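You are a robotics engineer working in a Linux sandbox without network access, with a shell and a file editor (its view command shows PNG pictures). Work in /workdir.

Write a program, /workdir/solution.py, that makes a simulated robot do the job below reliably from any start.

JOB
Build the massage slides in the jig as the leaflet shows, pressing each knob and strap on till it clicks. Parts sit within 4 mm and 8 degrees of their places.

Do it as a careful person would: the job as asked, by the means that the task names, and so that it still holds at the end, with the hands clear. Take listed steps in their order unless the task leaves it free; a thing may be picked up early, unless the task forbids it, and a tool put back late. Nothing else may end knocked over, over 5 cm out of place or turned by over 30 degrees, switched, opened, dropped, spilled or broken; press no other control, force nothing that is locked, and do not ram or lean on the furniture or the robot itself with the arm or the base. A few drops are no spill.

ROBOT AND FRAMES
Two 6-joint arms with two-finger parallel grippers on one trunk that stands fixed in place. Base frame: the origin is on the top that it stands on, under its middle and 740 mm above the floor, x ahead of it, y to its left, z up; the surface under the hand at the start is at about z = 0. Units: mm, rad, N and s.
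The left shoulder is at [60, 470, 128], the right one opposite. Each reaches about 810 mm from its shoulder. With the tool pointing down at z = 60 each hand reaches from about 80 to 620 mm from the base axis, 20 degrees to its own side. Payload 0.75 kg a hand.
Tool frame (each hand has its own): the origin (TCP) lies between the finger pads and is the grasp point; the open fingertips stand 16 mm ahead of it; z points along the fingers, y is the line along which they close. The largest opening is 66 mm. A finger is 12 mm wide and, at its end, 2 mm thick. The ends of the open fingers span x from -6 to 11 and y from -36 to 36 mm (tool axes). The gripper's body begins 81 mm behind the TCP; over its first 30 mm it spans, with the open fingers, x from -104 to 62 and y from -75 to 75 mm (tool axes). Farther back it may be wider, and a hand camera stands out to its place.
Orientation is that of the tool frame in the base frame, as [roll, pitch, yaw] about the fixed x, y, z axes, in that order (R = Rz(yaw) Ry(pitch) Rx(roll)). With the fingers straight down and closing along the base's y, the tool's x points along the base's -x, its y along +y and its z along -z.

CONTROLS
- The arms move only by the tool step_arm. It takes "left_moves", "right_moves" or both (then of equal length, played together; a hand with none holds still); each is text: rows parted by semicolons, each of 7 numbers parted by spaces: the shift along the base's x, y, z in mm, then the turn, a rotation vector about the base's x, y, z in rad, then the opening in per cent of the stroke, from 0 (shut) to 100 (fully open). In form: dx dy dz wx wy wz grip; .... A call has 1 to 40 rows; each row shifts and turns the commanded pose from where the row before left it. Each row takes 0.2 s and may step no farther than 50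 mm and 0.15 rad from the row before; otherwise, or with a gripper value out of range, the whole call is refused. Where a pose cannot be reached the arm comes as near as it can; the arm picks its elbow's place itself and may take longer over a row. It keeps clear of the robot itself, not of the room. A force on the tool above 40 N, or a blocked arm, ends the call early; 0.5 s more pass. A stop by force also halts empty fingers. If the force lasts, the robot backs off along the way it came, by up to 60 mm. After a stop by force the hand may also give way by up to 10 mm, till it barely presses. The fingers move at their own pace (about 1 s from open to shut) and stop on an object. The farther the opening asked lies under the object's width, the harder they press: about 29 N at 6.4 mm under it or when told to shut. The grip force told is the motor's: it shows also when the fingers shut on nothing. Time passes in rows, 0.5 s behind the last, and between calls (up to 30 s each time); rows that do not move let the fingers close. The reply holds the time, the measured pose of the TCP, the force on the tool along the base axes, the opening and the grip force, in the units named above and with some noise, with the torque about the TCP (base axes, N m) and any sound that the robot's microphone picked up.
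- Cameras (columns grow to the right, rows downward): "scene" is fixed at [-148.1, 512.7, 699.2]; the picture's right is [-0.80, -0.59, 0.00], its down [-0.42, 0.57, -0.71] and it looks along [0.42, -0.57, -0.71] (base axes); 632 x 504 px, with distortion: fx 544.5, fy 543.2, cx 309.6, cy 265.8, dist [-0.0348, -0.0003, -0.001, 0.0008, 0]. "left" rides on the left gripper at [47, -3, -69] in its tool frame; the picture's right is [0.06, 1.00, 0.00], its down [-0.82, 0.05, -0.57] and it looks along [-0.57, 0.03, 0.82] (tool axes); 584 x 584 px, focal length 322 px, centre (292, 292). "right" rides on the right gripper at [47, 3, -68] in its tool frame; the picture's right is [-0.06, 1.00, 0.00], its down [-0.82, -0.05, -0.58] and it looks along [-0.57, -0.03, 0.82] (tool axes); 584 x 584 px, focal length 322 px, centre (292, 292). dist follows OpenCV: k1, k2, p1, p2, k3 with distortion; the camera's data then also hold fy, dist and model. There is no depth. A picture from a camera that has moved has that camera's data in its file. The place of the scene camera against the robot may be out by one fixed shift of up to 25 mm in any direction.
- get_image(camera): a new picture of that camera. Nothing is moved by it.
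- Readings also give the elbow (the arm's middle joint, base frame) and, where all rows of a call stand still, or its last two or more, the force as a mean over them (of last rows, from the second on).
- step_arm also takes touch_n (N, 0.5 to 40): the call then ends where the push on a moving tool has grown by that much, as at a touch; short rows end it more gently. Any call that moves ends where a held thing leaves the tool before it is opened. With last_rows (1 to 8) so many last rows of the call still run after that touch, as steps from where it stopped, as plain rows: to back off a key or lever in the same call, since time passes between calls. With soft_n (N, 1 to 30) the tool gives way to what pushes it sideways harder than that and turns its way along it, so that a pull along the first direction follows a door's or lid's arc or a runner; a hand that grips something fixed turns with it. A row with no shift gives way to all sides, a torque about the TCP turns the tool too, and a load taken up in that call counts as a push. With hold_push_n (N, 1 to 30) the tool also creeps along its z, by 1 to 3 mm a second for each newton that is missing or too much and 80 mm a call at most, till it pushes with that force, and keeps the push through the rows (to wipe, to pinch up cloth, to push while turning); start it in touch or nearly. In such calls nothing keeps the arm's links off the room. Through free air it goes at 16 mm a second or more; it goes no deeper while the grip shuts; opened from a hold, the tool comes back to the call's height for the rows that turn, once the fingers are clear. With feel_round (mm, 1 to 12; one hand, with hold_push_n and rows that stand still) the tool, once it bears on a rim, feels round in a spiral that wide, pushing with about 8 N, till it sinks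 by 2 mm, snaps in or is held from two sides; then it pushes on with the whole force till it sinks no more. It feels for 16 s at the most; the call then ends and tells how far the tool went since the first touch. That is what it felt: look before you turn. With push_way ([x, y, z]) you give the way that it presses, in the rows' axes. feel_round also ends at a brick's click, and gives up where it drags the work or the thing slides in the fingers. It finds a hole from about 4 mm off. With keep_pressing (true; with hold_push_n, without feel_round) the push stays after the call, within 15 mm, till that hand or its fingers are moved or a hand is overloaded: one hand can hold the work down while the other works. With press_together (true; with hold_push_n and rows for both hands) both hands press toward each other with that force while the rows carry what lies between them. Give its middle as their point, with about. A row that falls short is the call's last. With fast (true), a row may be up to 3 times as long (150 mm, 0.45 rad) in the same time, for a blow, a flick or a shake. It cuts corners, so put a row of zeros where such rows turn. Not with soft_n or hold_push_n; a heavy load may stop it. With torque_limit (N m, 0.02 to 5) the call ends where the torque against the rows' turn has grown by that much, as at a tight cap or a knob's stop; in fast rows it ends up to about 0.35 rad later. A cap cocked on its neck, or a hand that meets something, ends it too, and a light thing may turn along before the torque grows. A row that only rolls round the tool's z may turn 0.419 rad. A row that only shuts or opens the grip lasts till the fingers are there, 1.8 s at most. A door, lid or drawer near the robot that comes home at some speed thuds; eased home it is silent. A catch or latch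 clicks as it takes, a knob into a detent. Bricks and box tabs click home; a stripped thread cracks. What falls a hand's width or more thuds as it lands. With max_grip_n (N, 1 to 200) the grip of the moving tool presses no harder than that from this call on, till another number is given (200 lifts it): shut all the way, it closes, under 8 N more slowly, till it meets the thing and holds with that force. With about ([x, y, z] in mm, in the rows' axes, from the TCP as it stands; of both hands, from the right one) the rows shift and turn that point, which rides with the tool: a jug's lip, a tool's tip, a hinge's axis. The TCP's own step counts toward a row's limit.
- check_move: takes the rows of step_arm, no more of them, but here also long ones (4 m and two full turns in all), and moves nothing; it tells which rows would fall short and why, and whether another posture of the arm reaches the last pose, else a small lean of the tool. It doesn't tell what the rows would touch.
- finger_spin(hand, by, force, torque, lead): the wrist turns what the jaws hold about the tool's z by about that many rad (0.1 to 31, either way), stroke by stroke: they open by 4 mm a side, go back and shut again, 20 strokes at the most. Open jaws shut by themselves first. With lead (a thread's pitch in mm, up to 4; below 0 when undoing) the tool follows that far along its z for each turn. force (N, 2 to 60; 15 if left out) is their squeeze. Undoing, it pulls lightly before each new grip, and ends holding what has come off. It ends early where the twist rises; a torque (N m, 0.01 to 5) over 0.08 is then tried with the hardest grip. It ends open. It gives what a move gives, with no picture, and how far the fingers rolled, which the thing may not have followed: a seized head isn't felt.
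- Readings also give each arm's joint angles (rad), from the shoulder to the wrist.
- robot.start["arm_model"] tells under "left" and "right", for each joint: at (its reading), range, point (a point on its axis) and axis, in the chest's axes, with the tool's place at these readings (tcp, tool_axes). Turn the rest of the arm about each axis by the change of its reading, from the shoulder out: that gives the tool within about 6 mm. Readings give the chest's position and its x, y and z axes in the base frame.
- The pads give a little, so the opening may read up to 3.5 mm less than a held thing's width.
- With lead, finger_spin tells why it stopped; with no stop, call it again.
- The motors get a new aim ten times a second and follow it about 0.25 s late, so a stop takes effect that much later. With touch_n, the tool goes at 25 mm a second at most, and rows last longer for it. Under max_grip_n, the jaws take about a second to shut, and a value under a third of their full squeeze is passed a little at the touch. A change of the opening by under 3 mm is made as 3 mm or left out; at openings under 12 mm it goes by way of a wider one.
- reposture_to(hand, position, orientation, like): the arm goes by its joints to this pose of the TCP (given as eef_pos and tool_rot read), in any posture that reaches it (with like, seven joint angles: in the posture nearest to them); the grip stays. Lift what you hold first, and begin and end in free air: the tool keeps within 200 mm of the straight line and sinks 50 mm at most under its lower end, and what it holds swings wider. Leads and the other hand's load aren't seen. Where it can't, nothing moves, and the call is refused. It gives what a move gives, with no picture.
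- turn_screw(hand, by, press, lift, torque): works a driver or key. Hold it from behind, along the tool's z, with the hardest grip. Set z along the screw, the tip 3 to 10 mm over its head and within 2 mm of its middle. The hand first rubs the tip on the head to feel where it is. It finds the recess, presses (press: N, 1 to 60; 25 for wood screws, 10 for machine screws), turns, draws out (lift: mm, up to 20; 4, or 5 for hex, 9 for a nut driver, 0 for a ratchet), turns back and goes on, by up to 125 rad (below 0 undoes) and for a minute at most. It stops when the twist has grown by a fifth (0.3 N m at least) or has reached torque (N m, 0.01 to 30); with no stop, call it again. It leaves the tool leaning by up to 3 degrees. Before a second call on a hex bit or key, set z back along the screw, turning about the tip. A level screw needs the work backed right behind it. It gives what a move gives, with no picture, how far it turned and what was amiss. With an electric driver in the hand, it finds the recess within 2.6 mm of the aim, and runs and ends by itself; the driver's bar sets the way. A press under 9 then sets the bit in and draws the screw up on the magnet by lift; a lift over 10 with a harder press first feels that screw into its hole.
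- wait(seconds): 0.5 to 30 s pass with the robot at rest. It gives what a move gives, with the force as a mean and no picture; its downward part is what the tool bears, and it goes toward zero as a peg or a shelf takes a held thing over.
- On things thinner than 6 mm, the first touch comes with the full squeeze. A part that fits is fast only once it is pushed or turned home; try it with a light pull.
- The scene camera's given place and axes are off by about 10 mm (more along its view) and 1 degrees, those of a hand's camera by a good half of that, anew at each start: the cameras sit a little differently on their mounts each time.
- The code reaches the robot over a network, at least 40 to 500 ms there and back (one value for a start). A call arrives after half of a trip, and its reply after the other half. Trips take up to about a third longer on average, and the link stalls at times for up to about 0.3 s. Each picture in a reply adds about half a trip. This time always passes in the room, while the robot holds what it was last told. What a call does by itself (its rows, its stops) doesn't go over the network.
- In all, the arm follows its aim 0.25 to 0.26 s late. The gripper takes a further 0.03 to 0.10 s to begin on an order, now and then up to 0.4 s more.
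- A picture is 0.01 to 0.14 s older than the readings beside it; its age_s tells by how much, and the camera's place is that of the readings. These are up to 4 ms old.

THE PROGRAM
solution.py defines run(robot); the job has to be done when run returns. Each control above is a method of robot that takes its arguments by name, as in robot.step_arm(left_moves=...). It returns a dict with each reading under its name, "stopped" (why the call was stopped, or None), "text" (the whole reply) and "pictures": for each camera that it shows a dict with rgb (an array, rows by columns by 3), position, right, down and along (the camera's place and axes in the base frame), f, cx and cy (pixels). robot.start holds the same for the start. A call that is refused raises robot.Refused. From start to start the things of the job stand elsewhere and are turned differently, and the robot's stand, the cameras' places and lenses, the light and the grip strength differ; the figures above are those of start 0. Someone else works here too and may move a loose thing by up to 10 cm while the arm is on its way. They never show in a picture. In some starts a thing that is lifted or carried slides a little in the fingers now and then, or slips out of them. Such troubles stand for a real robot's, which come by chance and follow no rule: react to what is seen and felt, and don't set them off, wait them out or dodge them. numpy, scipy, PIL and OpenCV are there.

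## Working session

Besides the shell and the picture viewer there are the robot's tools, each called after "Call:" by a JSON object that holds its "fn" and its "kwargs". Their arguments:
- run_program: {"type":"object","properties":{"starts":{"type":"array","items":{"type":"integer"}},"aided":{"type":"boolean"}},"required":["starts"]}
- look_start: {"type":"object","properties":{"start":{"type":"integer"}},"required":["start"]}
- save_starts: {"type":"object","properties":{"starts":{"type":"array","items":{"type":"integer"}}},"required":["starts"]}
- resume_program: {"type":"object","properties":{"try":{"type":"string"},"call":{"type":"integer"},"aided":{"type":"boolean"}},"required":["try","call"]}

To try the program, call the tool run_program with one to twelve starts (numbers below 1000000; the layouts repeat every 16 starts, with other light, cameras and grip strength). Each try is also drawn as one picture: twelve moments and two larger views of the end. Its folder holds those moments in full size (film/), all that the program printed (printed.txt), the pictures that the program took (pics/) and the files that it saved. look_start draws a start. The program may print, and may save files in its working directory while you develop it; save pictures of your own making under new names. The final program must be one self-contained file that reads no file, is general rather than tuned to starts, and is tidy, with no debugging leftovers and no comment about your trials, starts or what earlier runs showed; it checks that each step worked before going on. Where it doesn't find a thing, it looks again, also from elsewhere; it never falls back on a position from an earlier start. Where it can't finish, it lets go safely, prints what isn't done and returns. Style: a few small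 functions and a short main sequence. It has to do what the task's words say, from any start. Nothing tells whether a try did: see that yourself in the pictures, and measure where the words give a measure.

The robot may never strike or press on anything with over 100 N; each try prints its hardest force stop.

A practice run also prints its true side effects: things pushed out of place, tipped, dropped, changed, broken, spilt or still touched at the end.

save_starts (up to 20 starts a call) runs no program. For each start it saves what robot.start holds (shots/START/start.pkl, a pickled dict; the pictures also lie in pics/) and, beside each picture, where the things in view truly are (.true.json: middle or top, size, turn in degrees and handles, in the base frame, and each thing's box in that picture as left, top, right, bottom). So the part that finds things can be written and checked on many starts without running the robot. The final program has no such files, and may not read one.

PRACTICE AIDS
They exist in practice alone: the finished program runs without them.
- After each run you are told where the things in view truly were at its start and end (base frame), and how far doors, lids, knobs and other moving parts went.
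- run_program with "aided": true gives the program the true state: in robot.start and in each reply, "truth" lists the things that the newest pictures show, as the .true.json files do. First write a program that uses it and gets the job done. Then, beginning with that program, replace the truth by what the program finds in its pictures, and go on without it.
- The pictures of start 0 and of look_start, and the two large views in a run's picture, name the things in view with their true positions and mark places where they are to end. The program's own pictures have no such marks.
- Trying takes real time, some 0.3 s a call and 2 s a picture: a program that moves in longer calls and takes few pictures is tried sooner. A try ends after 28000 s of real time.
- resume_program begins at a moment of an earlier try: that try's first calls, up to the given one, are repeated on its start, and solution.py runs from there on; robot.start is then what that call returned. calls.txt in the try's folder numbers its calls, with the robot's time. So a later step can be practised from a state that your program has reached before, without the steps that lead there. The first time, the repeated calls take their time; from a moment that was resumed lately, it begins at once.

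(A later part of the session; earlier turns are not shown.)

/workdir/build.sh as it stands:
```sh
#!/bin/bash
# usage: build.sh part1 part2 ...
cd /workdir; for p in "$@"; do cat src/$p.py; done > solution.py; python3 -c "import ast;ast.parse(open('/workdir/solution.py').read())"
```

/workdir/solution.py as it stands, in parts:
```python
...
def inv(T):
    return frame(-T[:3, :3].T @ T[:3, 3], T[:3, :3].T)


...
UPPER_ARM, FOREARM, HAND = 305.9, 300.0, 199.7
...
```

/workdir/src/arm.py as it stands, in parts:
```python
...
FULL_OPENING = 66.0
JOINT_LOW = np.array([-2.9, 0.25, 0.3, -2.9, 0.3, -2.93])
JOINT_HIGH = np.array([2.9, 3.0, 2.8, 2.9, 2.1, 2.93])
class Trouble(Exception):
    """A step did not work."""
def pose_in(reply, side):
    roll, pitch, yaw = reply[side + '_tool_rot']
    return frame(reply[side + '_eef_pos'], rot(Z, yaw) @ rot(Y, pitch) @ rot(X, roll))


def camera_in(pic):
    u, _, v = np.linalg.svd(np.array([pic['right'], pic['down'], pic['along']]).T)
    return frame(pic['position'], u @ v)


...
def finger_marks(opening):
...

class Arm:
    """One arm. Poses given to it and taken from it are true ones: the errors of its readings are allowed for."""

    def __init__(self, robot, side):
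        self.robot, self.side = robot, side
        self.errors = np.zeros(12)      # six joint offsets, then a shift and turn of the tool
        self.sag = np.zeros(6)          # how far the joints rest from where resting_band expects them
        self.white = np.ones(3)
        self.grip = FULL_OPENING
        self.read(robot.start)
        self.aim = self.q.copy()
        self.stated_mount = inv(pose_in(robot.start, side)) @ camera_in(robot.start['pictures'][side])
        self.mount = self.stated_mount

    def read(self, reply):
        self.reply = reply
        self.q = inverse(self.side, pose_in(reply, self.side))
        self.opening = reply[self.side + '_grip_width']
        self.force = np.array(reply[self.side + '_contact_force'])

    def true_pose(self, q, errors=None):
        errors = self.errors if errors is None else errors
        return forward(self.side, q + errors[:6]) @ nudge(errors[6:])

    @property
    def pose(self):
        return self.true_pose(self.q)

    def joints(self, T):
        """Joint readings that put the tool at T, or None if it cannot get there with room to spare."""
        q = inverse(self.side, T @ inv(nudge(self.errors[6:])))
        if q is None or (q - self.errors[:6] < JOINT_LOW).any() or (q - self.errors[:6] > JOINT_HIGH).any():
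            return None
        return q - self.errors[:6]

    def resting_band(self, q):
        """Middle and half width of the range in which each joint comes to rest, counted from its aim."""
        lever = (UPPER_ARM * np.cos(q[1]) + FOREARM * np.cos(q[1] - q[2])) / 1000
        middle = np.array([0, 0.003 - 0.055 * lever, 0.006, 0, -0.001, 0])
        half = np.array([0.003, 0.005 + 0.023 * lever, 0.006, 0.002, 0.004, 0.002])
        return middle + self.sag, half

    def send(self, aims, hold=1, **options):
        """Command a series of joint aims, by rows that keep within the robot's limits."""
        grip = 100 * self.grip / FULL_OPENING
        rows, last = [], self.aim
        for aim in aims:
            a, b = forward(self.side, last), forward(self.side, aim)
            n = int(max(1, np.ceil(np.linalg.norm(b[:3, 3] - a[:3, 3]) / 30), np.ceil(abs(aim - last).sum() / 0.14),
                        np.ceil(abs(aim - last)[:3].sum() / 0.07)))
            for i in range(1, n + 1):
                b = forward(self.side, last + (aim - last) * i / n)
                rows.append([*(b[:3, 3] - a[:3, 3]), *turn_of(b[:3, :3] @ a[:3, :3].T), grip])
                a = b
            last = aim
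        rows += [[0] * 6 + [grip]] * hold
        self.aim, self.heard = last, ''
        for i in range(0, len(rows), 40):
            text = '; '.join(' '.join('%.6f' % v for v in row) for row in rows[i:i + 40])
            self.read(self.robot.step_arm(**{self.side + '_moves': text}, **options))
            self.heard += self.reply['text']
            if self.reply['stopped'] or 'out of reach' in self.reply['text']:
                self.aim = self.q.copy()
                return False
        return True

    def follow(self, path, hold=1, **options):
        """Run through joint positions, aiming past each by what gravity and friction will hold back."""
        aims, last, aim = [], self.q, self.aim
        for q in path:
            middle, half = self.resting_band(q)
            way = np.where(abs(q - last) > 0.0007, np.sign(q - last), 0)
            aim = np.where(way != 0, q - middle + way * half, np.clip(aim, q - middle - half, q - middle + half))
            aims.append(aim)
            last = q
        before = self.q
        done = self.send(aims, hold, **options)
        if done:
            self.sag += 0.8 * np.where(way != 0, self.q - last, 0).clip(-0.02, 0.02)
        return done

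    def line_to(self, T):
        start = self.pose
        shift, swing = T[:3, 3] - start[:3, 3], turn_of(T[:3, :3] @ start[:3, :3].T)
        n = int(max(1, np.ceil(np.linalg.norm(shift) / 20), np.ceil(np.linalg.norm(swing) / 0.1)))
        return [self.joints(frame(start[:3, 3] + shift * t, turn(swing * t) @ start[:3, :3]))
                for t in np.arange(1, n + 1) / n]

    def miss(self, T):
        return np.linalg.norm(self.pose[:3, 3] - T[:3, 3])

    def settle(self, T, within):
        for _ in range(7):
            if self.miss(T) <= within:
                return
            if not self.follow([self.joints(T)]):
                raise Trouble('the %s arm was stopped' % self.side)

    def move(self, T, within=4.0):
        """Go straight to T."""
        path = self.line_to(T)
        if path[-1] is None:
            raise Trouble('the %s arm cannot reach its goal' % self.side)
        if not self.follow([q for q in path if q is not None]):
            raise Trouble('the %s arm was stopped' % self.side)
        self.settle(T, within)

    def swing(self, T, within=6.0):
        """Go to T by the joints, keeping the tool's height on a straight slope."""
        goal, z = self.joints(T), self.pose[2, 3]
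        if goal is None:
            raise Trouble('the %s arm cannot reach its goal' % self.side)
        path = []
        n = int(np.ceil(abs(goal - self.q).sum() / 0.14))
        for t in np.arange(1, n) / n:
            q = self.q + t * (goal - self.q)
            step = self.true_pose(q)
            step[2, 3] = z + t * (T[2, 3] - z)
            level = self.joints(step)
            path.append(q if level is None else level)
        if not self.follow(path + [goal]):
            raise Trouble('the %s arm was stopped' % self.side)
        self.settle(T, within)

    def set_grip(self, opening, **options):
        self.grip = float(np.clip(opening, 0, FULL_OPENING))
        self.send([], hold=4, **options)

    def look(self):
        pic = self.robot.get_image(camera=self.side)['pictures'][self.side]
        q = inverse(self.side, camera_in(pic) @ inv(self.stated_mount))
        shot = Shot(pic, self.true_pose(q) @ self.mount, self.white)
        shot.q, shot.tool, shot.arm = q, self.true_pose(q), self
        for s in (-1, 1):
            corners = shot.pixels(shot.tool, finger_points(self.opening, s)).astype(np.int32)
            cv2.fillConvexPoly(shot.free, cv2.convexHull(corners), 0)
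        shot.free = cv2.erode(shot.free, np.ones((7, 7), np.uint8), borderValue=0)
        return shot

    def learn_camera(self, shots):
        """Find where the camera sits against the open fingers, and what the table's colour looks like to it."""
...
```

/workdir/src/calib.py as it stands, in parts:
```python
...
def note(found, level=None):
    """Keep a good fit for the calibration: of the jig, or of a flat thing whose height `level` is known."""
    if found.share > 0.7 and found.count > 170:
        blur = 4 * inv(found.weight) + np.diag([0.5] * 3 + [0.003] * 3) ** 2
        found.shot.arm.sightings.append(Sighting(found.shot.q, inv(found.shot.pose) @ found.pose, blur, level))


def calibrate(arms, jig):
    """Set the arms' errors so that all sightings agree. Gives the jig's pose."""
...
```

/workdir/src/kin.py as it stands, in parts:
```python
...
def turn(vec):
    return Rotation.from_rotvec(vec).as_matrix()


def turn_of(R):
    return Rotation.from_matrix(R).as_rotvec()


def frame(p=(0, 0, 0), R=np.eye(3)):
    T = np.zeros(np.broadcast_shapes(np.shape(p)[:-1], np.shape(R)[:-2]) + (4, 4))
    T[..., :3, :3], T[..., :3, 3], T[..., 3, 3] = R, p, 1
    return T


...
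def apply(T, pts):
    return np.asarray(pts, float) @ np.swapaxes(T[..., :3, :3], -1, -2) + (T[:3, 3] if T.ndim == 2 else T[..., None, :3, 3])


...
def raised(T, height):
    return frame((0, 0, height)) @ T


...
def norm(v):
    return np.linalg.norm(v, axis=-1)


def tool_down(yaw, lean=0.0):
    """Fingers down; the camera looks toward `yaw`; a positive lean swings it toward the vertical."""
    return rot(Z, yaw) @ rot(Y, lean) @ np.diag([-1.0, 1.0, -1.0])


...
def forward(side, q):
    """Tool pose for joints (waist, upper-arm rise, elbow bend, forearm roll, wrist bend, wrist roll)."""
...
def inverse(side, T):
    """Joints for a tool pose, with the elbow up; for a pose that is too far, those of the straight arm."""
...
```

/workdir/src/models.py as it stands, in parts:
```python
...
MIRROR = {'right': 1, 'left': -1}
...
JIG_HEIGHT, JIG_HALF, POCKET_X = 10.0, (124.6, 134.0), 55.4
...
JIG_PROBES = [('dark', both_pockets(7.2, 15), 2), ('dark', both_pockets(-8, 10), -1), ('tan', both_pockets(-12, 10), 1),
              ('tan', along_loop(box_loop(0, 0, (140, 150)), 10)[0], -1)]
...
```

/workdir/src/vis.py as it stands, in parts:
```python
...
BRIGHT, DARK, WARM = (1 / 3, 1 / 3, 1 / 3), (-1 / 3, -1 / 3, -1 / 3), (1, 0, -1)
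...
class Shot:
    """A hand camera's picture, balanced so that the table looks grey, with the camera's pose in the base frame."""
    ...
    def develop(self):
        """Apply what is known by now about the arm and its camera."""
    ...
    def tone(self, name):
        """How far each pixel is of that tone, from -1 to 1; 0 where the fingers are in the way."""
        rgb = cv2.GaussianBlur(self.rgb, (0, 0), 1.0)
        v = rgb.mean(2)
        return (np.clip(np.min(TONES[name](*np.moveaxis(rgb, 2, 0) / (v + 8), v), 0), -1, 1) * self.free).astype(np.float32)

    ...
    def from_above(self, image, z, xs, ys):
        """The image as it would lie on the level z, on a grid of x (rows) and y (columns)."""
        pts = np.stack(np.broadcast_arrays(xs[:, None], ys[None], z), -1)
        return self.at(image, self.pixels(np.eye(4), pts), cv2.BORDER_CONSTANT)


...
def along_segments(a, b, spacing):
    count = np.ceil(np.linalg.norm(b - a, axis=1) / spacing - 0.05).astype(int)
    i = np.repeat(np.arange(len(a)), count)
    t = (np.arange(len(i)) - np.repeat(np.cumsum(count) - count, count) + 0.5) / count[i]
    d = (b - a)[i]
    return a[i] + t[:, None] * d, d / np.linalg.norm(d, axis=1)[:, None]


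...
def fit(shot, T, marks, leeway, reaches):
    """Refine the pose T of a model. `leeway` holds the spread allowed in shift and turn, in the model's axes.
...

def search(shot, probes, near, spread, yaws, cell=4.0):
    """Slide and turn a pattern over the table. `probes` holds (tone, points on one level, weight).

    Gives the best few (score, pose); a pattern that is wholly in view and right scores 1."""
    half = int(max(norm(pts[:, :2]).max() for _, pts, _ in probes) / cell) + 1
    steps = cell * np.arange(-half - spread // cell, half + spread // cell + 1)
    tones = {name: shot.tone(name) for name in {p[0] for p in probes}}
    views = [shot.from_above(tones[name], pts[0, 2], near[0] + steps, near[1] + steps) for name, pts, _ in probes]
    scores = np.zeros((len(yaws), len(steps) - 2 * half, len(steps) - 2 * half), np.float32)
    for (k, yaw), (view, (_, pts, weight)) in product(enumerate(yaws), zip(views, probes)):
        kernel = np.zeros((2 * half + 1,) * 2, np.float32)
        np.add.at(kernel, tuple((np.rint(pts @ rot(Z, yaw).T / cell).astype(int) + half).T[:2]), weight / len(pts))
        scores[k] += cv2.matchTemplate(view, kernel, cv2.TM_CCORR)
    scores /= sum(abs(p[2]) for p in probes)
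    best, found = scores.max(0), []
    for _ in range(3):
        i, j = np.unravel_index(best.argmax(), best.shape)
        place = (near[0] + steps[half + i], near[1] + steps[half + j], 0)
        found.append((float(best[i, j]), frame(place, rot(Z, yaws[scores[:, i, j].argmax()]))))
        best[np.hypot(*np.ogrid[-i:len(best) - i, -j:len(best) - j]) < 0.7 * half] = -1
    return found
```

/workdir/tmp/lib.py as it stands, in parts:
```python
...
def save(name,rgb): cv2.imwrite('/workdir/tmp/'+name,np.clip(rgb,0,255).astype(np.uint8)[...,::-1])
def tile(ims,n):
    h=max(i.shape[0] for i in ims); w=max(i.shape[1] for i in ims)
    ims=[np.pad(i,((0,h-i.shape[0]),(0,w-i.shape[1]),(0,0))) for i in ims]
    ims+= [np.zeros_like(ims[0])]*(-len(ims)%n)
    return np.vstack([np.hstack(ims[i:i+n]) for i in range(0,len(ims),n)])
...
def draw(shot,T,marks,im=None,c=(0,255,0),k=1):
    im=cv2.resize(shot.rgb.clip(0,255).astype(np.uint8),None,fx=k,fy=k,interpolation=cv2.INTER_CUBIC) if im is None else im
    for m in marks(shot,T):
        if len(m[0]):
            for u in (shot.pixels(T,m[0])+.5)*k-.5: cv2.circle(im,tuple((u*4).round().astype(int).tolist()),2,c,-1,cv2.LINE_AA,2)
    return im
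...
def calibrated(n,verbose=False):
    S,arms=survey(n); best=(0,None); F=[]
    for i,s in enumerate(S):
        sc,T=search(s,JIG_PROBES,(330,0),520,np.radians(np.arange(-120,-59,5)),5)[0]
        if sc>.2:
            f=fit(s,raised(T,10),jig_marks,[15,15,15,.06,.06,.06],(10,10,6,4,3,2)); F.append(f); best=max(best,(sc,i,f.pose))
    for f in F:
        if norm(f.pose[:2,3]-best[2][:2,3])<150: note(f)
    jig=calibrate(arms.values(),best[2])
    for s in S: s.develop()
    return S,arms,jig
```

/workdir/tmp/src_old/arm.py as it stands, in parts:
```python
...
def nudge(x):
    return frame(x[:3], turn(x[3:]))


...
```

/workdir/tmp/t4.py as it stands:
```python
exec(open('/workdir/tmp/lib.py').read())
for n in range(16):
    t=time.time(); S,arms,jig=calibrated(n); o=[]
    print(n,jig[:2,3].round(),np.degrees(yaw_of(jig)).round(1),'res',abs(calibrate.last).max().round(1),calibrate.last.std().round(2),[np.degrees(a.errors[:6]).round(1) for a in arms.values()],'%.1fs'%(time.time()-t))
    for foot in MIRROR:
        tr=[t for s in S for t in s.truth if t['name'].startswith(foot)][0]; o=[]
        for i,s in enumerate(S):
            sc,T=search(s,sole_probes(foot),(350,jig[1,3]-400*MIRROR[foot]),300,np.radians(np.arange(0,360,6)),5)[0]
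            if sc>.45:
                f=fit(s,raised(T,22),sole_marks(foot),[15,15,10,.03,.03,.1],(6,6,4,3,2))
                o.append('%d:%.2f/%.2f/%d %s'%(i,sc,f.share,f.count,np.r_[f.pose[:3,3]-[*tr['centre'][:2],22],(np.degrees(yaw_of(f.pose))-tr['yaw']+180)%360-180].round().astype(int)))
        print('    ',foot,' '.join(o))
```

View /workdir/runs/009_start9/film.png

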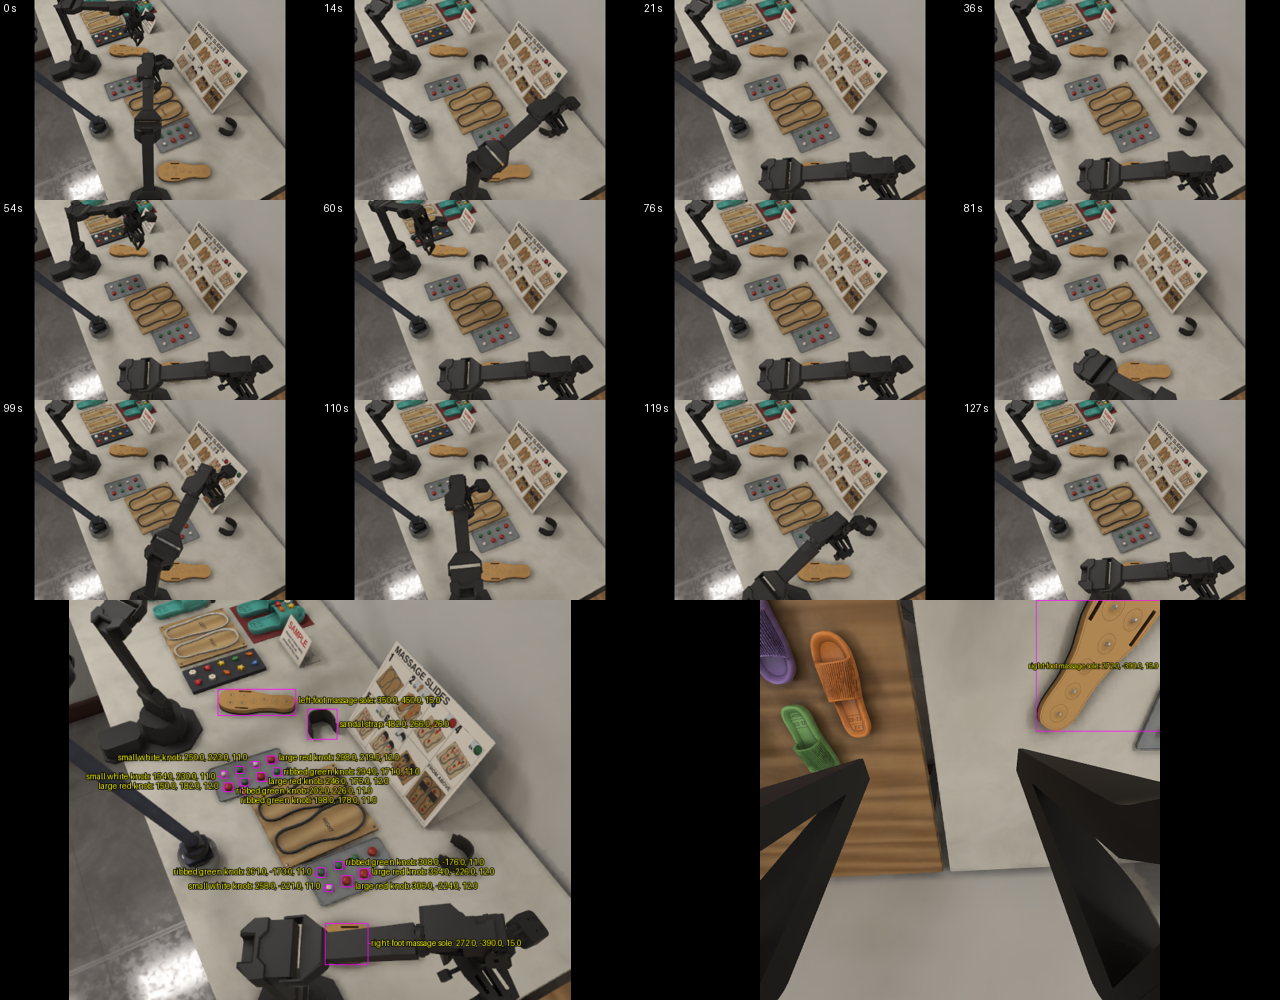

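```bash
cd /workdir && python3 - <<'EOF'
a=open('src/arm.py').read()
head=a[:a.index('class Arm:')]
body='''class Arm:
    """One arm. Poses given to it and taken from it are true ones: the errors of its readings are allowed for."""

    def __init__(self, robot, side):
        self.robot, self.side = robot, side
        self.errors = np.zeros(12)      # six joint offsets, then a shift and turn of the tool
        self.sag = np.zeros(6)          # how far the joints rest from where resting_band expects them
        self.sightings, self.white, self.grip, self.heard = [], np.ones(3), FULL_OPENING, ''
        self.read(robot.start)
        self.aim = self.q.copy()
        self.mount = self.stated_mount = inv(pose_in(robot.start, side)) @ camera_in(robot.start['pictures'][side])

    def read(self, reply):
        self.q = inverse(self.side, pose_in(reply, self.side))
        self.opening = reply[self.side + '_grip_width']
        self.force = np.array(reply[self.side + '_contact_force'])

    def true_pose(self, q, errors=None):
        errors = self.errors if errors is None else errors
        return forward(self.side, q + errors[:6]) @ nudge(errors[6:])

    @property
    def pose(self):
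        return self.true_pose(self.q)

    def joints(self, T):
        """Joint readings that put the tool at T."""
        return inverse(self.side, T @ inv(nudge(self.errors[6:]))) - self.errors[:6]

    def slack(self, T):
        """How far the joints stay from their limits at T; below 0 it is out of reach."""
        q = self.joints(T)
        return np.minimum(q - JOINT_LOW, JOINT_HIGH - q).min(-1)

    def resting_band(self, q):
        """Middle and half width of the range in which each joint comes to rest, counted from its aim."""
        lever = (UPPER_ARM * np.cos(q[1]) + FOREARM * np.cos(q[1] - q[2])) / 1000
        middle = np.array([0, 0.003 - 0.055 * lever, 0.006, 0, -0.001, 0])
        half = np.array([0.003, 0.005 + 0.023 * lever, 0.006, 0.002, 0.004, 0.002])
        return middle + self.sag, half

    def send(self, aims, hold=1, **options):
        """Command a series of joint aims, by rows that keep within the robot's limits. False if it was stopped."""
        grip = 100 * self.grip / FULL_OPENING
        rows, last = [], self.aim
        for aim in aims:
            a, b = forward(self.side, last), forward(self.side, aim)
            n = int(max(norm(b[:3, 3] - a[:3, 3]) / 30, abs(aim - last).sum() / 0.14, abs(aim - last)[:3].sum() / 0.07)) + 1
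            for b in forward(self.side, np.linspace(last, aim, n + 1)[1:]):
                rows.append([*(b[:3, 3] - a[:3, 3]), *turn_of(b[:3, :3] @ a[:3, :3].T), grip])
                a = b
            last = aim
        rows += [[0] * 6 + [grip]] * hold
        self.aim, self.heard = last, ''
        for i in range(0, len(rows), 40):
            text = '; '.join(' '.join('%.6f' % v for v in row) for row in rows[i:i + 40])
            reply = self.robot.step_arm(**{self.side + '_moves': text}, **options)
            self.read(reply)
            self.heard += reply['text']
            if reply['stopped'] or 'out of reach' in reply['text']:
                self.aim = self.q.copy()
                return False
        return True

    def follow(self, path, hold=1, **options):
        """Run through joint positions, aiming past each by what gravity and friction will hold back."""
        aims, last, aim = [], self.q, self.aim
        for q in path:
            middle, half = self.resting_band(q)
            way = np.where(abs(q - last) > 0.0007, np.sign(q - last), 0)
            aim = np.where(way != 0, q - middle + way * half, np.clip(aim, q - middle - half, q - middle + half))
            aims.append(aim)
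            last = q
        done = self.send(aims, hold, **options)
        if done:
            self.sag += 0.8 * np.where(way != 0, self.q - last, 0).clip(-0.02, 0.02)
        return done

    def line(self, A, B, step=20):
        """Joint positions on the straight way from A to B."""
        shift, swing = B[:3, 3] - A[:3, 3], turn_of(B[:3, :3] @ A[:3, :3].T)
        t = np.linspace(0, 1, int(max(norm(shift) / step, norm(swing) / 0.1)) + 2)[1:, None]
        return self.joints(frame(A[:3, 3] + shift * t, turn(swing * t) @ A[:3, :3]))

    def arc(self, A, B):
        """Joint positions on an even way of the joints from A to B, with the tool kept from dipping."""
        a, b = self.joints(A), self.joints(B)
        q = np.linspace(a, b, int(max(abs(b - a).sum() / 0.13, abs(b - a)[:3].sum() / 0.06)) + 2)[1:]
        T = self.true_pose(q)
        T[:, 2, 3] = np.linspace(A[2, 3], B[2, 3], len(q) + 1)[1:]
        return np.where(self.slack(T)[:, None] > 0, self.joints(T), q)

    def miss(self, T):
        return norm(self.pose[:3, 3] - T[:3, 3])

    def run(self, path, within):
        """Follow a path through free air and settle at its end."""
        goal = self.true_pose(path[-1])
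        if (path[-1] < JOINT_LOW - 0.08).any() or (path[-1] > JOINT_HIGH + 0.08).any():
            raise Trouble('the %s arm cannot reach its goal' % self.side)
        for _ in range(7):
            if not self.follow(path):
                raise Trouble('the %s arm was stopped' % self.side)
            if self.miss(goal) <= within:
                return
            path = path[-1:]

    def move(self, T, within=4.0):
        self.run(self.line(self.pose, T), within)

    def set_grip(self, opening, **options):
        self.grip = float(np.clip(opening, 0, FULL_OPENING))
        self.send([], hold=4, **options)

    def look(self):
        pic = self.robot.get_image(camera=self.side)['pictures'][self.side]
        return Shot(pic, self, inverse(self.side, camera_in(pic) @ inv(self.stated_mount)))

    def learn_camera(self, shots):
        """Find where the camera sits against the open fingers, and what the table's colour looks like to it."""
        pixels = np.vstack([s.raw[:200:4, ::4].reshape(-1, 3) for s in shots]).astype(float)
        level = pixels.mean(1)
        table = (np.ptp(pixels, axis=1) < 0.3 * level) & (level > 0.75 * np.percentile(level, 90))
        self.white = np.median(pixels[table], 0) / 180
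        shot = shots[0]
        shot.rgb, shot.free[:] = np.max([s.rgb for s in shots], 0), 1
        found = fit(shot, shot.tool, finger_marks(shot.opening), [10] * 3 + [0.008] * 3, (60, 45, 45, 30, 20, 10, 5, 3, 2))
        if found.share < 0.7:
            raise Trouble('the %s camera does not show its fingers' % self.side)
        self.mount = inv(found.pose) @ shot.pose
        for shot in shots:
            shot.develop()
'''
open('src/arm.py','w').write(head+body)
EOF
cat >> src/models.py <<'EOF'


# The leaflet stands on its lower edge and leans back; its origin lies under the middle of that edge.
LEAFLET_FACE = frame(R=rot(X, np.radians(60)))
LEAFLET_PROBES = [('tan', apply(LEAFLET_FACE, [(x + dx, up, 0) for x in xs for dx in dxs]), weight)
                  for up, xs, dxs, weight in ((70, (-150, -50, 50, 150), (-25, -10, 10, 25), 1),
                                              (200, (-150, -50, 50, 150), (-25, -10, 10, 25), 1),
                                              (70, (-200, -100, 0, 100, 200, -250, 250), (0,), -0.8),
                                              (200, (-200, -100, 0, 100, 200, -250, 250), (0,), -0.8),
                                              (140, (-150, -50, 50, 150), (-25, 0, 25), -0.4))]


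def leaflet_marks(shot, T):
    a = [(x, 14, 0) for x in range(-200, 201, 100)] + [(-200, up, 0) for up in (14, 144, 275)]
    b = [(x, 275, 0) for x in range(-200, 201, 100)] + [(200, up, 0) for up in (14, 144, 275)]
    return [(*along_segments(apply(LEAFLET_FACE, a), apply(LEAFLET_FACE, b), 8), BRIGHT, True)]
EOF
python3 - <<'EOF'
s=open('/workdir/src/vis.py').read()
s=s.replace("def search(shot, probes,","def search(shots, probes,")
s=s.replace('''    tones = {name: shot.tone(name) for name in {p[0] for p in probes}}
    views = [shot.from_above(tones[name], pts[0, 2], near[0] + steps, near[1] + steps) for name, pts, _ in probes]
''','''    tones = {name: [np.dstack([s.tone(name), s.free]) for s in shots] for name in {p[0] for p in probes}}
    views = [sum(s.from_above(tone, pts[0, 2], near[0] + steps, near[1] + steps) for s, tone in zip(shots, tones[name]))
             for name, pts, _ in probes]
    views = [view[..., 0] / np.maximum(view[..., 1], 1) for view in views]
''')
open('/workdir/src/vis.py','w').write(s)
EOF
sed -i 's/search(s,/search([s],/' tmp/lib.py tmp/t4.py
cat > tmp/t5.py <<'EOF'
exec(open('/workdir/tmp/lib.py').read())
ims=[]
for n in range(16):
    S,arms,jig=calibrated(n); t=time.time()
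    R=[s for s in S if s.side=='right']
    L=search(R,LEAFLET_PROBES,apply(jig,(0,220,0)),160,np.radians(np.arange(-120,-59,3)),5)
    sc,T=L[0]
    F=[fit(s,T,leaflet_marks,[15,15,5,.03,.01,.06],(10,8,5,3,2)) for s in R]; f=max(F,key=lambda f:f.count)
    print(n,'%.2f %.2f'%(sc,L[1][0]),gap(jig,T)[:2].round(),np.degrees(gap(jig,T)[5]).round(),'%.2f %d'%(f.share,f.count),gap(T,f.pose)[:3].round(),np.degrees(gap(T,f.pose)[3:]).round(1),'%.1fs'%(time.time()-t))
    ims.append(cv2.resize(draw(f.shot,T,leaflet_marks),None,fx=.5,fy=.5))
save('a.png',tile(ims,6))
EOF
python3 tmp/t5.py
```

```text
0 0.45 0.21 [-19. 155.] 13.0 0.95 184 [-0.  1. -0.] [-0.3 -0.1  0.1] 0.2s
1 0.69 0.34 [ 65. 245.] 0.0 0.93 268 [ 1. -8.  1.] [-0.2 -0.2  1.6] 0.2s
2 0.70 0.37 [-85. 197.] -10.0 0.88 267 [ 8. -7.  0.] [-0.3 -0.3  2.5] 0.2s
3 0.44 0.27 [ -5. 210.] 5.0 0.93 225 [ 3. -9.  1.] [-0.3  0.1  5.8] 0.2s
4 0.54 0.40 [-80. 234.] -2.0 0.91 183 [ 0. -2.  1.] [-0.7 -0.2  0.7] 0.2s
5 0.73 0.25 [ -5. 215.] 6.0 0.93 244 [-0.  3. -0.] [-0.3  0.2 -1.3] 0.2s
6 0.71 0.38 [-49. 169.] -8.0 0.91 258 [ 2. -1.  0.] [-0.6 -0.2  0.5] 0.2s
7 0.72 0.26 [ 30. 210.] -6.0 0.91 253 [ 3. -5.  2.] [-0.2 -0.4  0.9] 0.2s
8 0.72 0.34 [-35. 225.] 3.0 0.90 259 [ 5. -6.  1.] [-0.8 -0.3  3.8] 0.2s
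9 0.42 0.33 [-35. 240.] 0.0 0.78 120 [ 4. -7.  0.] [-0.8 -0.1  1.6] 0.2s
10 0.55 0.35 [-54. 154.] -5.0 0.95 179 [-2.  1. -1.] [-0.2 -0.1 -0.9] 0.2s
11 0.59 0.38 [-65. 210.] -9.0 0.87 195 [  5. -10.   1.] [-0.3 -0.3  3.2] 0.2s
12 0.78 0.32 [ 70. 184.] -0.0 0.89 281 [  4. -10.   1.] [-0.4 -0.4  3.6] 0.2s
13 0.74 0.30 [ 25. 245.] -1.0 0.31 99 [-7. -5.  0.] [ 0.7 -0.1 -2.4] 0.2s
14 0.77 0.29 [ 40. 231.] -2.0 0.90 243 [-1. -0.  1.] [-0.3 -0.2 -0.5] 0.2s
15 0.45 0.37 [-30. 209.] 4.0 0.88 129 [ 1. -4.  1.] [-0.7 -0.  -0.7] 0.2s
```

View /workdir/tmp/a.png

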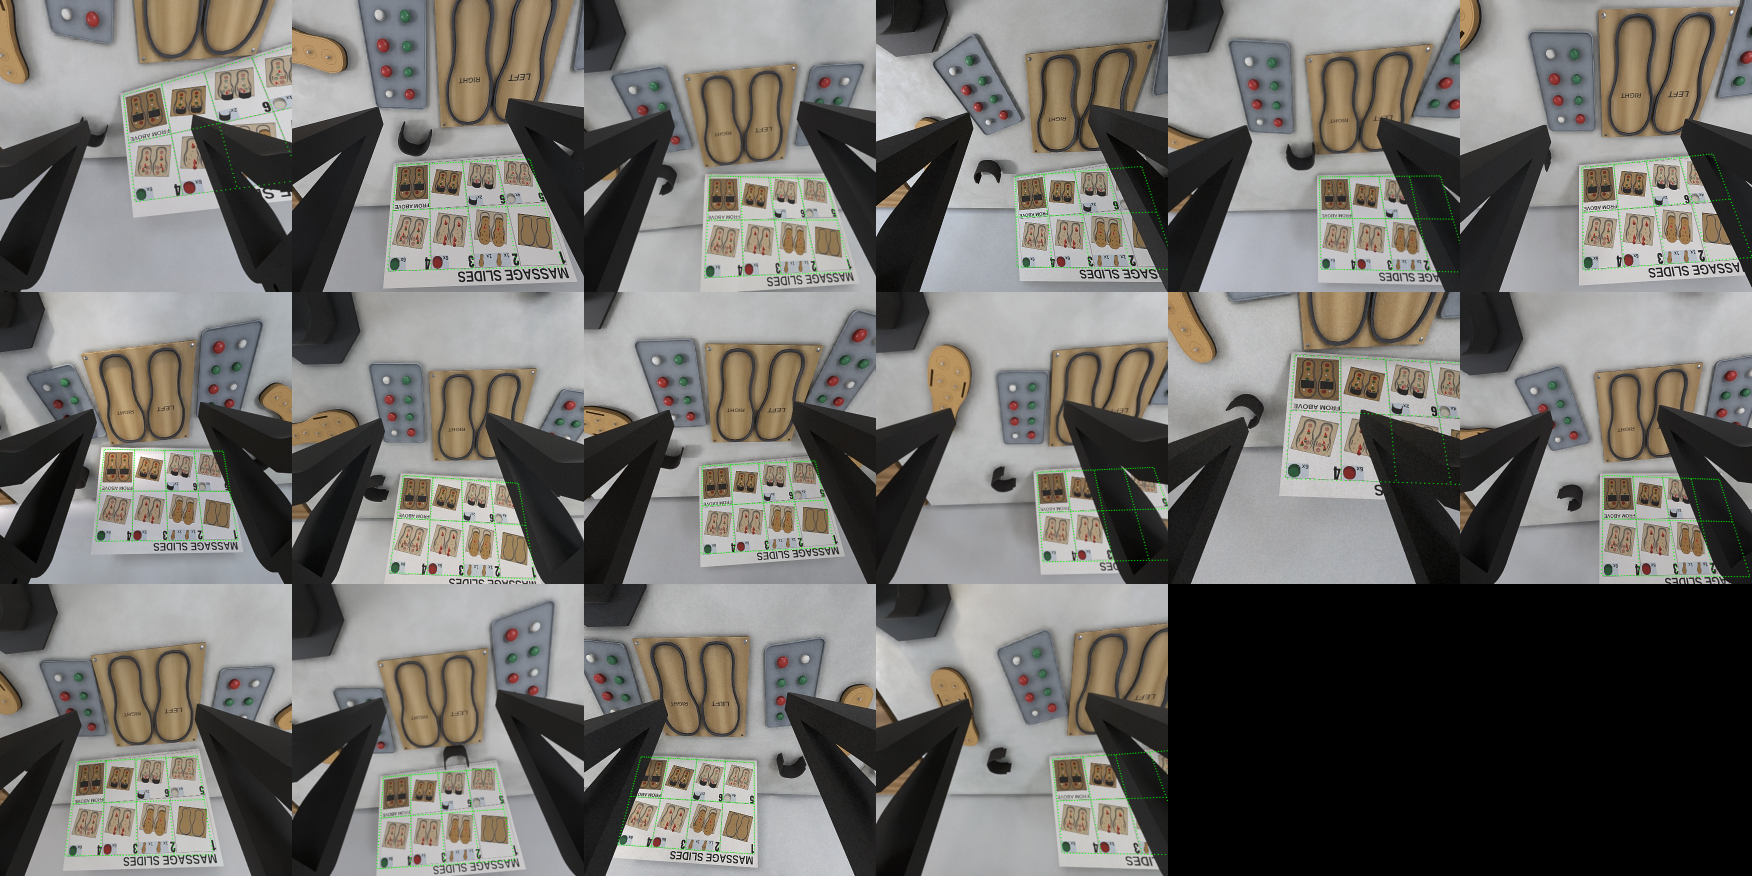

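```bash
cd /workdir && cat > src/plan.py <<'EOF'


# ---------------------------------------------------------------- keeping clear of things

def box(T, low, high):
    return inv(T @ frame(np.add(low, high) / 2)), np.subtract(high, low) / 2


FIXTURES = [box(frame(), (-900, -1500, -100), (1500, 1500, 0)), box(frame(), (-45, -45, 0), (45, 45, 900))] + [
    box(frame(SHOULDER[side] * (1, 1, 0), rot(Z, a)), (-r, -r / 2.4, 0), (r, r / 2.4, height))
    for side in SHOULDER for a in np.radians([0, 45, 90, 135]) for r, height in ((105, 30), (70, 150))]


def hand_balls(opening):
    """The hand as balls: x, y, z in the tool frame, and radius."""
    y = opening / 2
    half = [(3, y + 2, 13, 3), (3, y + 6, 0, 8), (0, y + 12, -20, 14), (0, y + 20, -50, 22), (0, 55, -100, 25),
            (40, 30, -100, 22), (-84, 12, -105, 25)]
    return np.array(half + [(x, -y, z, r) for x, y, z, r in half] +
                    [(50, 0, -80, 14), (-45, 0, -100, 25), (-60, 0, -145, 40), (0, 0, -150, 45), (0, 0, -205, 48)])


def distance(pts, boxes):
    """Signed distance from points to the nearest box."""
    nearest = np.inf
    for B, half in boxes:
        d = abs(apply(B, pts)) - half
        nearest = np.minimum(nearest, norm(np.maximum(d, 0)) + np.minimum(d.max(-1), 0))
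    return nearest


def clearance(T, balls, boxes):
    return (distance(apply(T, balls[:, :3]), boxes) - balls[:, 3]).min(-1)


def route(arm, goal, balls, boxes):
    """The shortest way of the joints to a pose that keeps well clear, rising and drawing in as far as needed."""
    def drawn_back(T):
        inward = (SHOULDER[arm.side] - T[:3, 3]) * (1, 1, 0)
        reach = norm(inward)
        return [frame(inward / reach * min(d, max(0, reach - 260)) + (0, 0, min(up, max(0, 330 - T[2, 3])))) @ T
                for d, up in ((0, 0), (0, 40), (20, 90), (80, 30), (90, 140), (180, 230))]

    def cost(path):
        T = arm.true_pose(path)
        steps = norm(np.diff(T[:, :3, 3], axis=0, prepend=here[None, :3, 3])) + 5
        tight = np.maximum(0, 22 - clearance(T, balls, boxes)) / 5
        return (steps * (1 + tight ** 2 + 3000 * np.maximum(0, -arm.slack(T)))).sum()

    here = arm.pose
    return min((np.vstack([arm.line(here, a), arm.arc(a, b), arm.line(b, goal)])
                for a, b in product(drawn_back(here), drawn_back(goal))), key=cost)


def viewpoints(arm, point, distances, boxes):
    """The poses that the arm can take from which its camera sees a point well, and how far each leans."""
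    yaw, lean, away = np.array(list(product(np.radians(np.arange(-180, 180, 15)), np.radians(np.arange(-50, 21, 10)),
                                            distances))).T
    T = frame(point, tool_down(yaw, lean)) @ frame(-arm.mount[:3, 3] - away[:, None] * (-0.27, 0, 0.96))
    good = (arm.slack(T) > 0.06) & (clearance(T, hand_balls(FULL_OPENING), boxes) > 35)
    return T[good], abs(lean[good])
EOF
cat > src/world.py <<'EOF'


# ---------------------------------------------------------------- the bench

SURVEY = [(170, 690, 0), (300, 660, 0), (260, 420, 0), (400, 480, -0.2), (400, 200, -0.2), (300, 170, 0), (170, 200, 0)]
UPRIGHT_YAWS = np.radians(np.arange(-130, -49, 4))


class Bench:
    """The two arms and all that is known about the table."""

    def __init__(self, robot):
        self.arms = {side: Arm(robot, side) for side in SHOULDER}
        self.jig = self.leaflet = self.working = None
        self.things, self.shots = [], []

    def obstacles(self, but=None):
        boxes = list(FIXTURES)
        if self.leaflet is not None:
            boxes += [box(self.leaflet @ LEAFLET_FACE, (-215, -150, -220), (215, 310, 0)),
                      box(self.jig, (-125, -135, -10), (125, 135, 7))]
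        return boxes + [box(t.pose, *t.bounds) for t in self.things if t is not but and t.pose is not None]

    def park(self, arm):
        self.travel(arm, frame((280, -MIRROR[arm.side] * 620, 320), tool_down(0)), 20)

    def travel(self, arm, goal, within):
        arm.run(route(arm, goal, hand_balls(arm.opening), self.obstacles()), within)

    def go(self, arm, goal, within=6.0):
        """Take one arm to a pose, with the other one out of its way."""
        if self.working not in (None, arm):
            self.park(self.working)
        self.working = arm
        self.travel(arm, goal, within)

    def look_from(self, arm, T):
        self.go(arm, T, 12)
        return arm.look()

    def survey(self):
        self.park(self.arms['right'])
        self.shots = []
        for side, arm in self.arms.items():
            shots = [self.look_from(arm, frame((x, -MIRROR[side] * y, 330), tool_down(0, lean))) for x, y, lean in SURVEY]
            arm.learn_camera(shots)
            self.shots += shots

    def recalibrate(self):
        self.jig = calibrate(self.arms.values(), self.jig)
        for shot in self.shots:
            shot.develop()

    def sight_jig(self, shot, near, spread):
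        score, T = search([shot], JIG_PROBES, near, spread, UPRIGHT_YAWS, 5)[0]
        if score > 0.2:
            return fit(shot, raised(T, JIG_HEIGHT), jig_marks, [15] * 3 + [0.06] * 3, (10, 10, 6, 4, 3, 2))

    def find_jig(self):
        fits = [f for f in (self.sight_jig(shot, (330, 0), 520) for shot in self.shots) if f and f.share > 0.7]
        if not fits:
            raise Trouble('the jig was not found')
        self.jig = max(fits, key=lambda f: f.count).pose
        for found in fits:
            if norm(found.pose[:2, 3] - self.jig[:2, 3]) < 150:
                note(found)
        self.recalibrate()

    def find_leaflet(self):
        shots = [s for s in self.shots if s.arm.sightings]
        score, T = search(shots, LEAFLET_PROBES, apply(self.jig, (0, 220, 0)), 170, UPRIGHT_YAWS, 5)[0]
        best = max((fit(s, T, leaflet_marks, [15, 15, 3, 0.01, 0.01, 0.06], (10, 8, 5, 3, 2)) for s in shots),
                   key=lambda f: f.count * f.share)
        self.leaflet = best.pose if best.share > 0.7 else T

    def calibrate_on_jig(self, arm):
        """Look at the jig from postures that differ as much as they can."""
        views, lean = viewpoints(arm, self.jig[:3, 3], (240, 320, 420), self.obstacles())
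        q = arm.joints(views)
        easy = (abs(q[:, 5]) < 2.0) & (abs(q[:, 3]) < 0.7) & (views[:, 2, 3] < 330)
        views, q, lean = views[easy], q[easy], lean[easy]
        taken = [s.q for s in arm.sightings] or [arm.q]
        picks = []
        for _ in range(min(6, len(views))):
            picks.append((norm((q[:, None] - taken) * (2, 2, 2, 1.5, 1, 0.6)).min(1) - lean).argmax())
            taken.append(q[picks[-1]])
        for i in sorted(picks, key=lambda i: q[i, 5]):
            self.shots.append(self.look_from(arm, views[i]))
            found = self.sight_jig(self.shots[-1], self.jig[:2, 3], 100)
            LOG('  cal', arm.side, q[i], found and (found.share, found.count))
            if found:
                note(found)
        self.recalibrate()
        LOG('calibrated', arm.side, self.jig[:2, 3], np.degrees(arm.errors[:6]), arm.errors[6:9], np.degrees(arm.errors[9:]), abs(calibrate.last).max(), calibrate.last.std())
EOF
cat > src/dbg.py <<'EOF'


import pickle as _pk, time as _tm
np.set_printoptions(suppress=True, linewidth=220, precision=2)
class Logged:
    """dev only: records every call"""
    me = None
    def __init__(self, robot):
        self._r = robot; self.start = robot.start; self.Refused = robot.Refused; self.n = 0; self.truth = robot.start.get('truth'); Logged.me = self; self.calls = []; self.pics = []; self.last = robot.start
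    def __getattr__(self, name):
        def call(**k):
            r = getattr(self._r, name)(**k); self.n += 1
            if r.get('truth'): self.truth = r['truth']
            if name != 'get_image': self.last = r
            self.calls.append((self.n, name, k, {a: b for a, b in r.items() if a not in ('pictures', 'truth')}))
            lines = [l for l in r['text'].split('\n') if l and not l.startswith(('left_', 'right_', 'chest', 'clock'))]
            if name != 'get_image' and (r.get('stopped') or lines): LOG('   said:', r['stopped'], lines)
            return r
        return call
_log = open('log.txt', 'w')
def LOG(*a):
    print('[%d]' % Logged.me.n, *[round(float(x), 2) if isinstance(x, (float, np.floating)) else x for x in a], file=_log, flush=True)
def dump(name, x):
    with open(name, 'wb') as f: _pk.dump(x, f)
def pack(shot, **k):
    a = shot.arm
    return dict(rgb=shot.raw, white=a.white.copy(), q=shot.q.copy(), side=a.side, mount=a.mount.copy(), opening=shot.opening, truth=a.robot.truth, n=a.robot.n, errors=a.errors.copy(), **k)
def truth(name):
    return [t for t in Logged.me.truth if name in t['name']]
EOF
cat > src/exp3.py <<'EOF'


def run(robot):
    robot = Logged(robot); rad = np.radians
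    b = Bench(robot)
    b.survey(); b.find_jig(); b.find_leaflet()
    for side in ('right', 'left'): b.calibrate_on_jig(b.arms[side])
    out = [pack(s, tag='survey', jig=b.jig) for s in b.shots]
    L = b.arms['left']; tr = robot.start['truth']
    strap = [t for t in tr if 'strap' in t['name']][0]; knobs = [t for t in tr if 'knob' in t['name']][:8]
    for tag, point, ds, n in (('strap', strap['centre'], (170,), 10), ('knob', np.mean([k['centre'] for k in knobs], 0), (130, 220), 10)):
        views, lean = viewpoints(L, point, ds, b.obstacles() + [box(frame(point), (-40, -40, -20), (40, 40, 20 if tag == 'strap' else 0))])
        eye = (views @ L.mount)[:, :3, 3]; q = L.joints(views); taken = [eye[lean.argmin()]]; picks = [lean.argmin()]
        for _ in range(n):
            picks.append((norm(eye[:, None] - taken).min(1) - 500 * (abs(q[:, 5]) > 2.4) - 500 * (abs(q[:, 3]) > 1)).argmax()); taken.append(eye[picks[-1]])
        for i in sorted(picks, key=lambda i: q[i, 5]):
            out.append(pack(b.look_from(L, views[i]), tag=tag))
    b.park(L)
    dump('shots.pkl', out)
EOF
./build.sh kin vis models arm calib plan world dbg exp3
```

```text
(no output)
```

Call:
{"fn": "run_program", "kwargs": {"starts": [9,5], "aided": true}}

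```text
start 9: the program crashed; ended at 57 s after 16 calls; force stops 0; side effects: none; picture: runs/010_start9/film.png
truly, at the start (base frame, mm): left-foot massage sole middle [350.0, 450.0, 15.0], turned 58.0 degrees; right-foot massage sole middle [272.0, -390.0, 15.0], turned 63.0 degrees; large red knob middle [246.0, 175.0, 12.0], turned -94.0 degrees; ribbed green knob middle [294.0, 171.0, 11.0], turned -94.0 degrees; small white knob middle [250.0, 223.0, 11.0], turned -94.0 degrees; ribbed green knob middle [202.0, 226.0, 11.0], turned -94.0 degrees; large red knob middle [150.0, 182.0, 12.0], turned -94.0 degrees; ribbed green knob middle [198.0, 178.0, 11.0], turned -94.0 degrees; large red knob middle [298.0, 219.0, 12.0], turned -94.0 degrees; small white knob middle [154.0, 230.0, 11.0], turned -94.0 degrees; sandal strap middle [482.0, 266.0, 26.0], turned 173.0 degrees; large red knob middle [354.0, -226.0, 12.0], turned -93.0 degrees; ribbed green knob middle [261.0, -173.0, 11.0], turned -93.0 degrees; small white knob middle [258.0, -221.0, 11.0], turned -93.0 degrees; ribbed green knob middle [308.0, -176.0, 11.0], turned -93.0 degrees; large red knob middle [306.0, -224.0, 12.0], turned -93.0 degrees
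truly, at the end (base frame, mm): left-foot massage sole middle [350.0, 450.0, 15.0], turned 58.0 degrees; right-foot massage sole middle [272.0, -390.0, 15.0], turned 63.0 degrees; large red knob middle [246.0, 175.0, 12.0], turned -94.0 degrees; ribbed green knob middle [294.0, 171.0, 11.0], turned -94.0 degrees; small white knob middle [250.0, 223.0, 11.0], turned -94.0 degrees; ribbed green knob middle [202.0, 226.0, 11.0], turned -94.0 degrees; large red knob middle [150.0, 182.0, 12.0], turned -94.0 degrees; ribbed green knob middle [198.0, 178.0, 11.0], turned -94.0 degrees; large red knob middle [298.0, 219.0, 12.0], turned -94.0 degrees; small white knob middle [154.0, 230.0, 11.0], turned -94.0 degrees; sandal strap middle [482.0, 266.0, 26.0], turned 173.0 degrees; large red knob middle [354.0, -226.0, 12.0], turned -93.0 degrees; ribbed green knob middle [261.0, -173.0, 11.0], turned -93.0 degrees; small white knob middle [258.0, -221.0, 11.0], turned -93.0 degrees; ribbed green knob middle [308.0, -176.0, 11.0], turned -93.0 degrees; large red knob middle [306.0, -224.0, 12.0], turned -93.0 degrees
Traceback (most recent call last):
  File "solution.py", line 783, in run
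    b.survey(); b.find_jig(); b.find_leaflet()
    ~~~~~~~~^^
  File "solution.py", line 700, in survey
    arm.learn_camera(shots)
    ~~~~~~~~~~~~~~~~^^^^^^^
  File "solution.py", line 545, in learn_camera
    found = fit(shot, shot.tool, finger_marks(shot.opening), [10] * 3 + [0.008] * 3, (60, 45, 45, 30, 20, 10, 5, 3, 2))
  File "solution.py", line 245, in fit
    found = [find_marks(shot, T, *m, reach) for m in marks(shot, T) if len(m[0])]
             ~~~~~~~~~~^^^^^^^^^^^^^^^^^^^^
  File "solution.py", line 227, in find_marks
    signal = (signal * shot.sees(line))[:, 7:-7]
                       ~~~~~~~~~^^^^^^
  File "solution.py", line 148, in sees
    return self.at(self.free, uv.reshape(1, -1, 2), cv2.BORDER_CONSTANT).reshape(uv.shape[:-1]) > 0
           ~~~~~~~^^^^^^^^^^^^^^^^^^^^^^^^^^^^^^^^^^^^^^^^^^^^^^^^^^^^^^
  File "solution.py", line 145, in at
    return cv2.remap(image, uv[..., 0], uv[..., 1], cv2.INTER_LINEAR, borderMode=border)
           ~~~~~~~~~^^^^^^^^^^^^^^^^^^^^^^^^^^^^^^^^^^^^^^^^^^^^^^^^^^^^^^^^^^^^^^^^^^^^
cv2.error: OpenCV(4.12.0) /io/opencv/modules/imgproc/src/imgwarp.cpp:1713: error: (-215:Assertion failed) dst.cols < SHRT_MAX && dst.rows < SHRT_MAX && src.cols < SHRT_MAX && src.rows < SHRT_MAX in function 'remap'

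start 5: the program crashed; ended at 48 s after 15 calls; force stops 0; side effects: none; picture: runs/010_start5/film.png
truly, at the start (base frame, mm): left-foot massage sole middle [296.0, 90.0, 15.0], turned -69.0 degrees; right-foot massage sole middle [218.0, -741.0, 15.0], turned 35.0 degrees; large red knob middle [266.0, -117.0, 12.0], turned -84.0 degrees; ribbed green knob middle [314.0, -112.0, 11.0], turned -84.0 degrees; small white knob middle [261.0, -69.0, 11.0], turned -84.0 degrees; ribbed green knob middle [213.0, -75.0, 11.0], turned -84.0 degrees; large red knob middle [171.0, -128.0, 12.0], turned -84.0 degrees; ribbed green knob middle [218.0, -122.0, 11.0], turned -84.0 degrees; large red knob middle [309.0, -64.0, 12.0], turned -84.0 degrees; small white knob middle [165.0, -80.0, 11.0], turned -84.0 degrees; sandal strap middle [546.0, 51.0, 26.0], turned 91.0 degrees; large red knob middle [348.0, -527.0, 12.0], turned -91.0 degrees; ribbed green knob middle [253.0, -477.0, 11.0], turned -91.0 degrees; small white knob middle [252.0, -525.0, 11.0], turned -91.0 degrees; ribbed green knob middle [301.0, -478.0, 11.0], turned -91.0 degrees; large red knob middle [300.0, -526.0, 12.0], turned -91.0 degrees
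truly, at the end (base frame, mm): left-foot massage sole middle [296.0, 90.0, 15.0], turned -69.0 degrees; right-foot massage sole middle [218.0, -741.0, 15.0], turned 35.0 degrees; large red knob middle [266.0, -117.0, 12.0], turned -84.0 degrees; ribbed green knob middle [314.0, -112.0, 11.0], turned -84.0 degrees; small white knob middle [261.0, -69.0, 11.0], turned -84.0 degrees; ribbed green knob middle [213.0, -75.0, 11.0], turned -84.0 degrees; large red knob middle [171.0, -128.0, 12.0], turned -84.0 degrees; ribbed green knob middle [218.0, -122.0, 11.0], turned -84.0 degrees; large red knob middle [309.0, -64.0, 12.0], turned -84.0 degrees; small white knob middle [165.0, -80.0, 11.0], turned -84.0 degrees; sandal strap middle [546.0, 51.0, 26.0], turned 91.0 degrees; large red knob middle [348.0, -527.0, 12.0], turned -91.0 degrees; ribbed green knob middle [253.0, -477.0, 11.0], turned -91.0 degrees; small white knob middle [252.0, -525.0, 11.0], turned -91.0 degrees; ribbed green knob middle [301.0, -478.0, 11.0], turned -91.0 degrees; large red knob middle [300.0, -526.0, 12.0], turned -91.0 degrees
Traceback (most recent call last):
  File "solution.py", line 783, in run
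    b.survey(); b.find_jig(); b.find_leaflet()
    ~~~~~~~~^^
  File "solution.py", line 700, in survey
    arm.learn_camera(shots)
    ~~~~~~~~~~~~~~~~^^^^^^^
  File "solution.py", line 545, in learn_camera
    found = fit(shot, shot.tool, finger_marks(shot.opening), [10] * 3 + [0.008] * 3, (60, 45, 45, 30, 20, 10, 5, 3, 2))
  File "solution.py", line 245, in fit
    found = [find_marks(shot, T, *m, reach) for m in marks(shot, T) if len(m[0])]
             ~~~~~~~~~~^^^^^^^^^^^^^^^^^^^^
  File "solution.py", line 227, in find_marks
    signal = (signal * shot.sees(line))[:, 7:-7]
                       ~~~~~~~~~^^^^^^
  File "solution.py", line 148, in sees
    return self.at(self.free, uv.reshape(1, -1, 2), cv2.BORDER_CONSTANT).reshape(uv.shape[:-1]) > 0
           ~~~~~~~^^^^^^^^^^^^^^^^^^^^^^^^^^^^^^^^^^^^^^^^^^^^^^^^^^^^^^
  File "solution.py", line 145, in at
    return cv2.remap(image, uv[..., 0], uv[..., 1], cv2.INTER_LINEAR, borderMode=border)
           ~~~~~~~~~^^^^^^^^^^^^^^^^^^^^^^^^^^^^^^^^^^^^^^^^^^^^^^^^^^^^^^^^^^^^^^^^^^^^
cv2.error: OpenCV(4.12.0) /io/opencv/modules/imgproc/src/imgwarp.cpp:1713: error: (-215:Assertion failed) dst.cols < SHRT_MAX && dst.rows < SHRT_MAX && src.cols < SHRT_MAX && src.rows < SHRT_MAX in function 'remap'
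```

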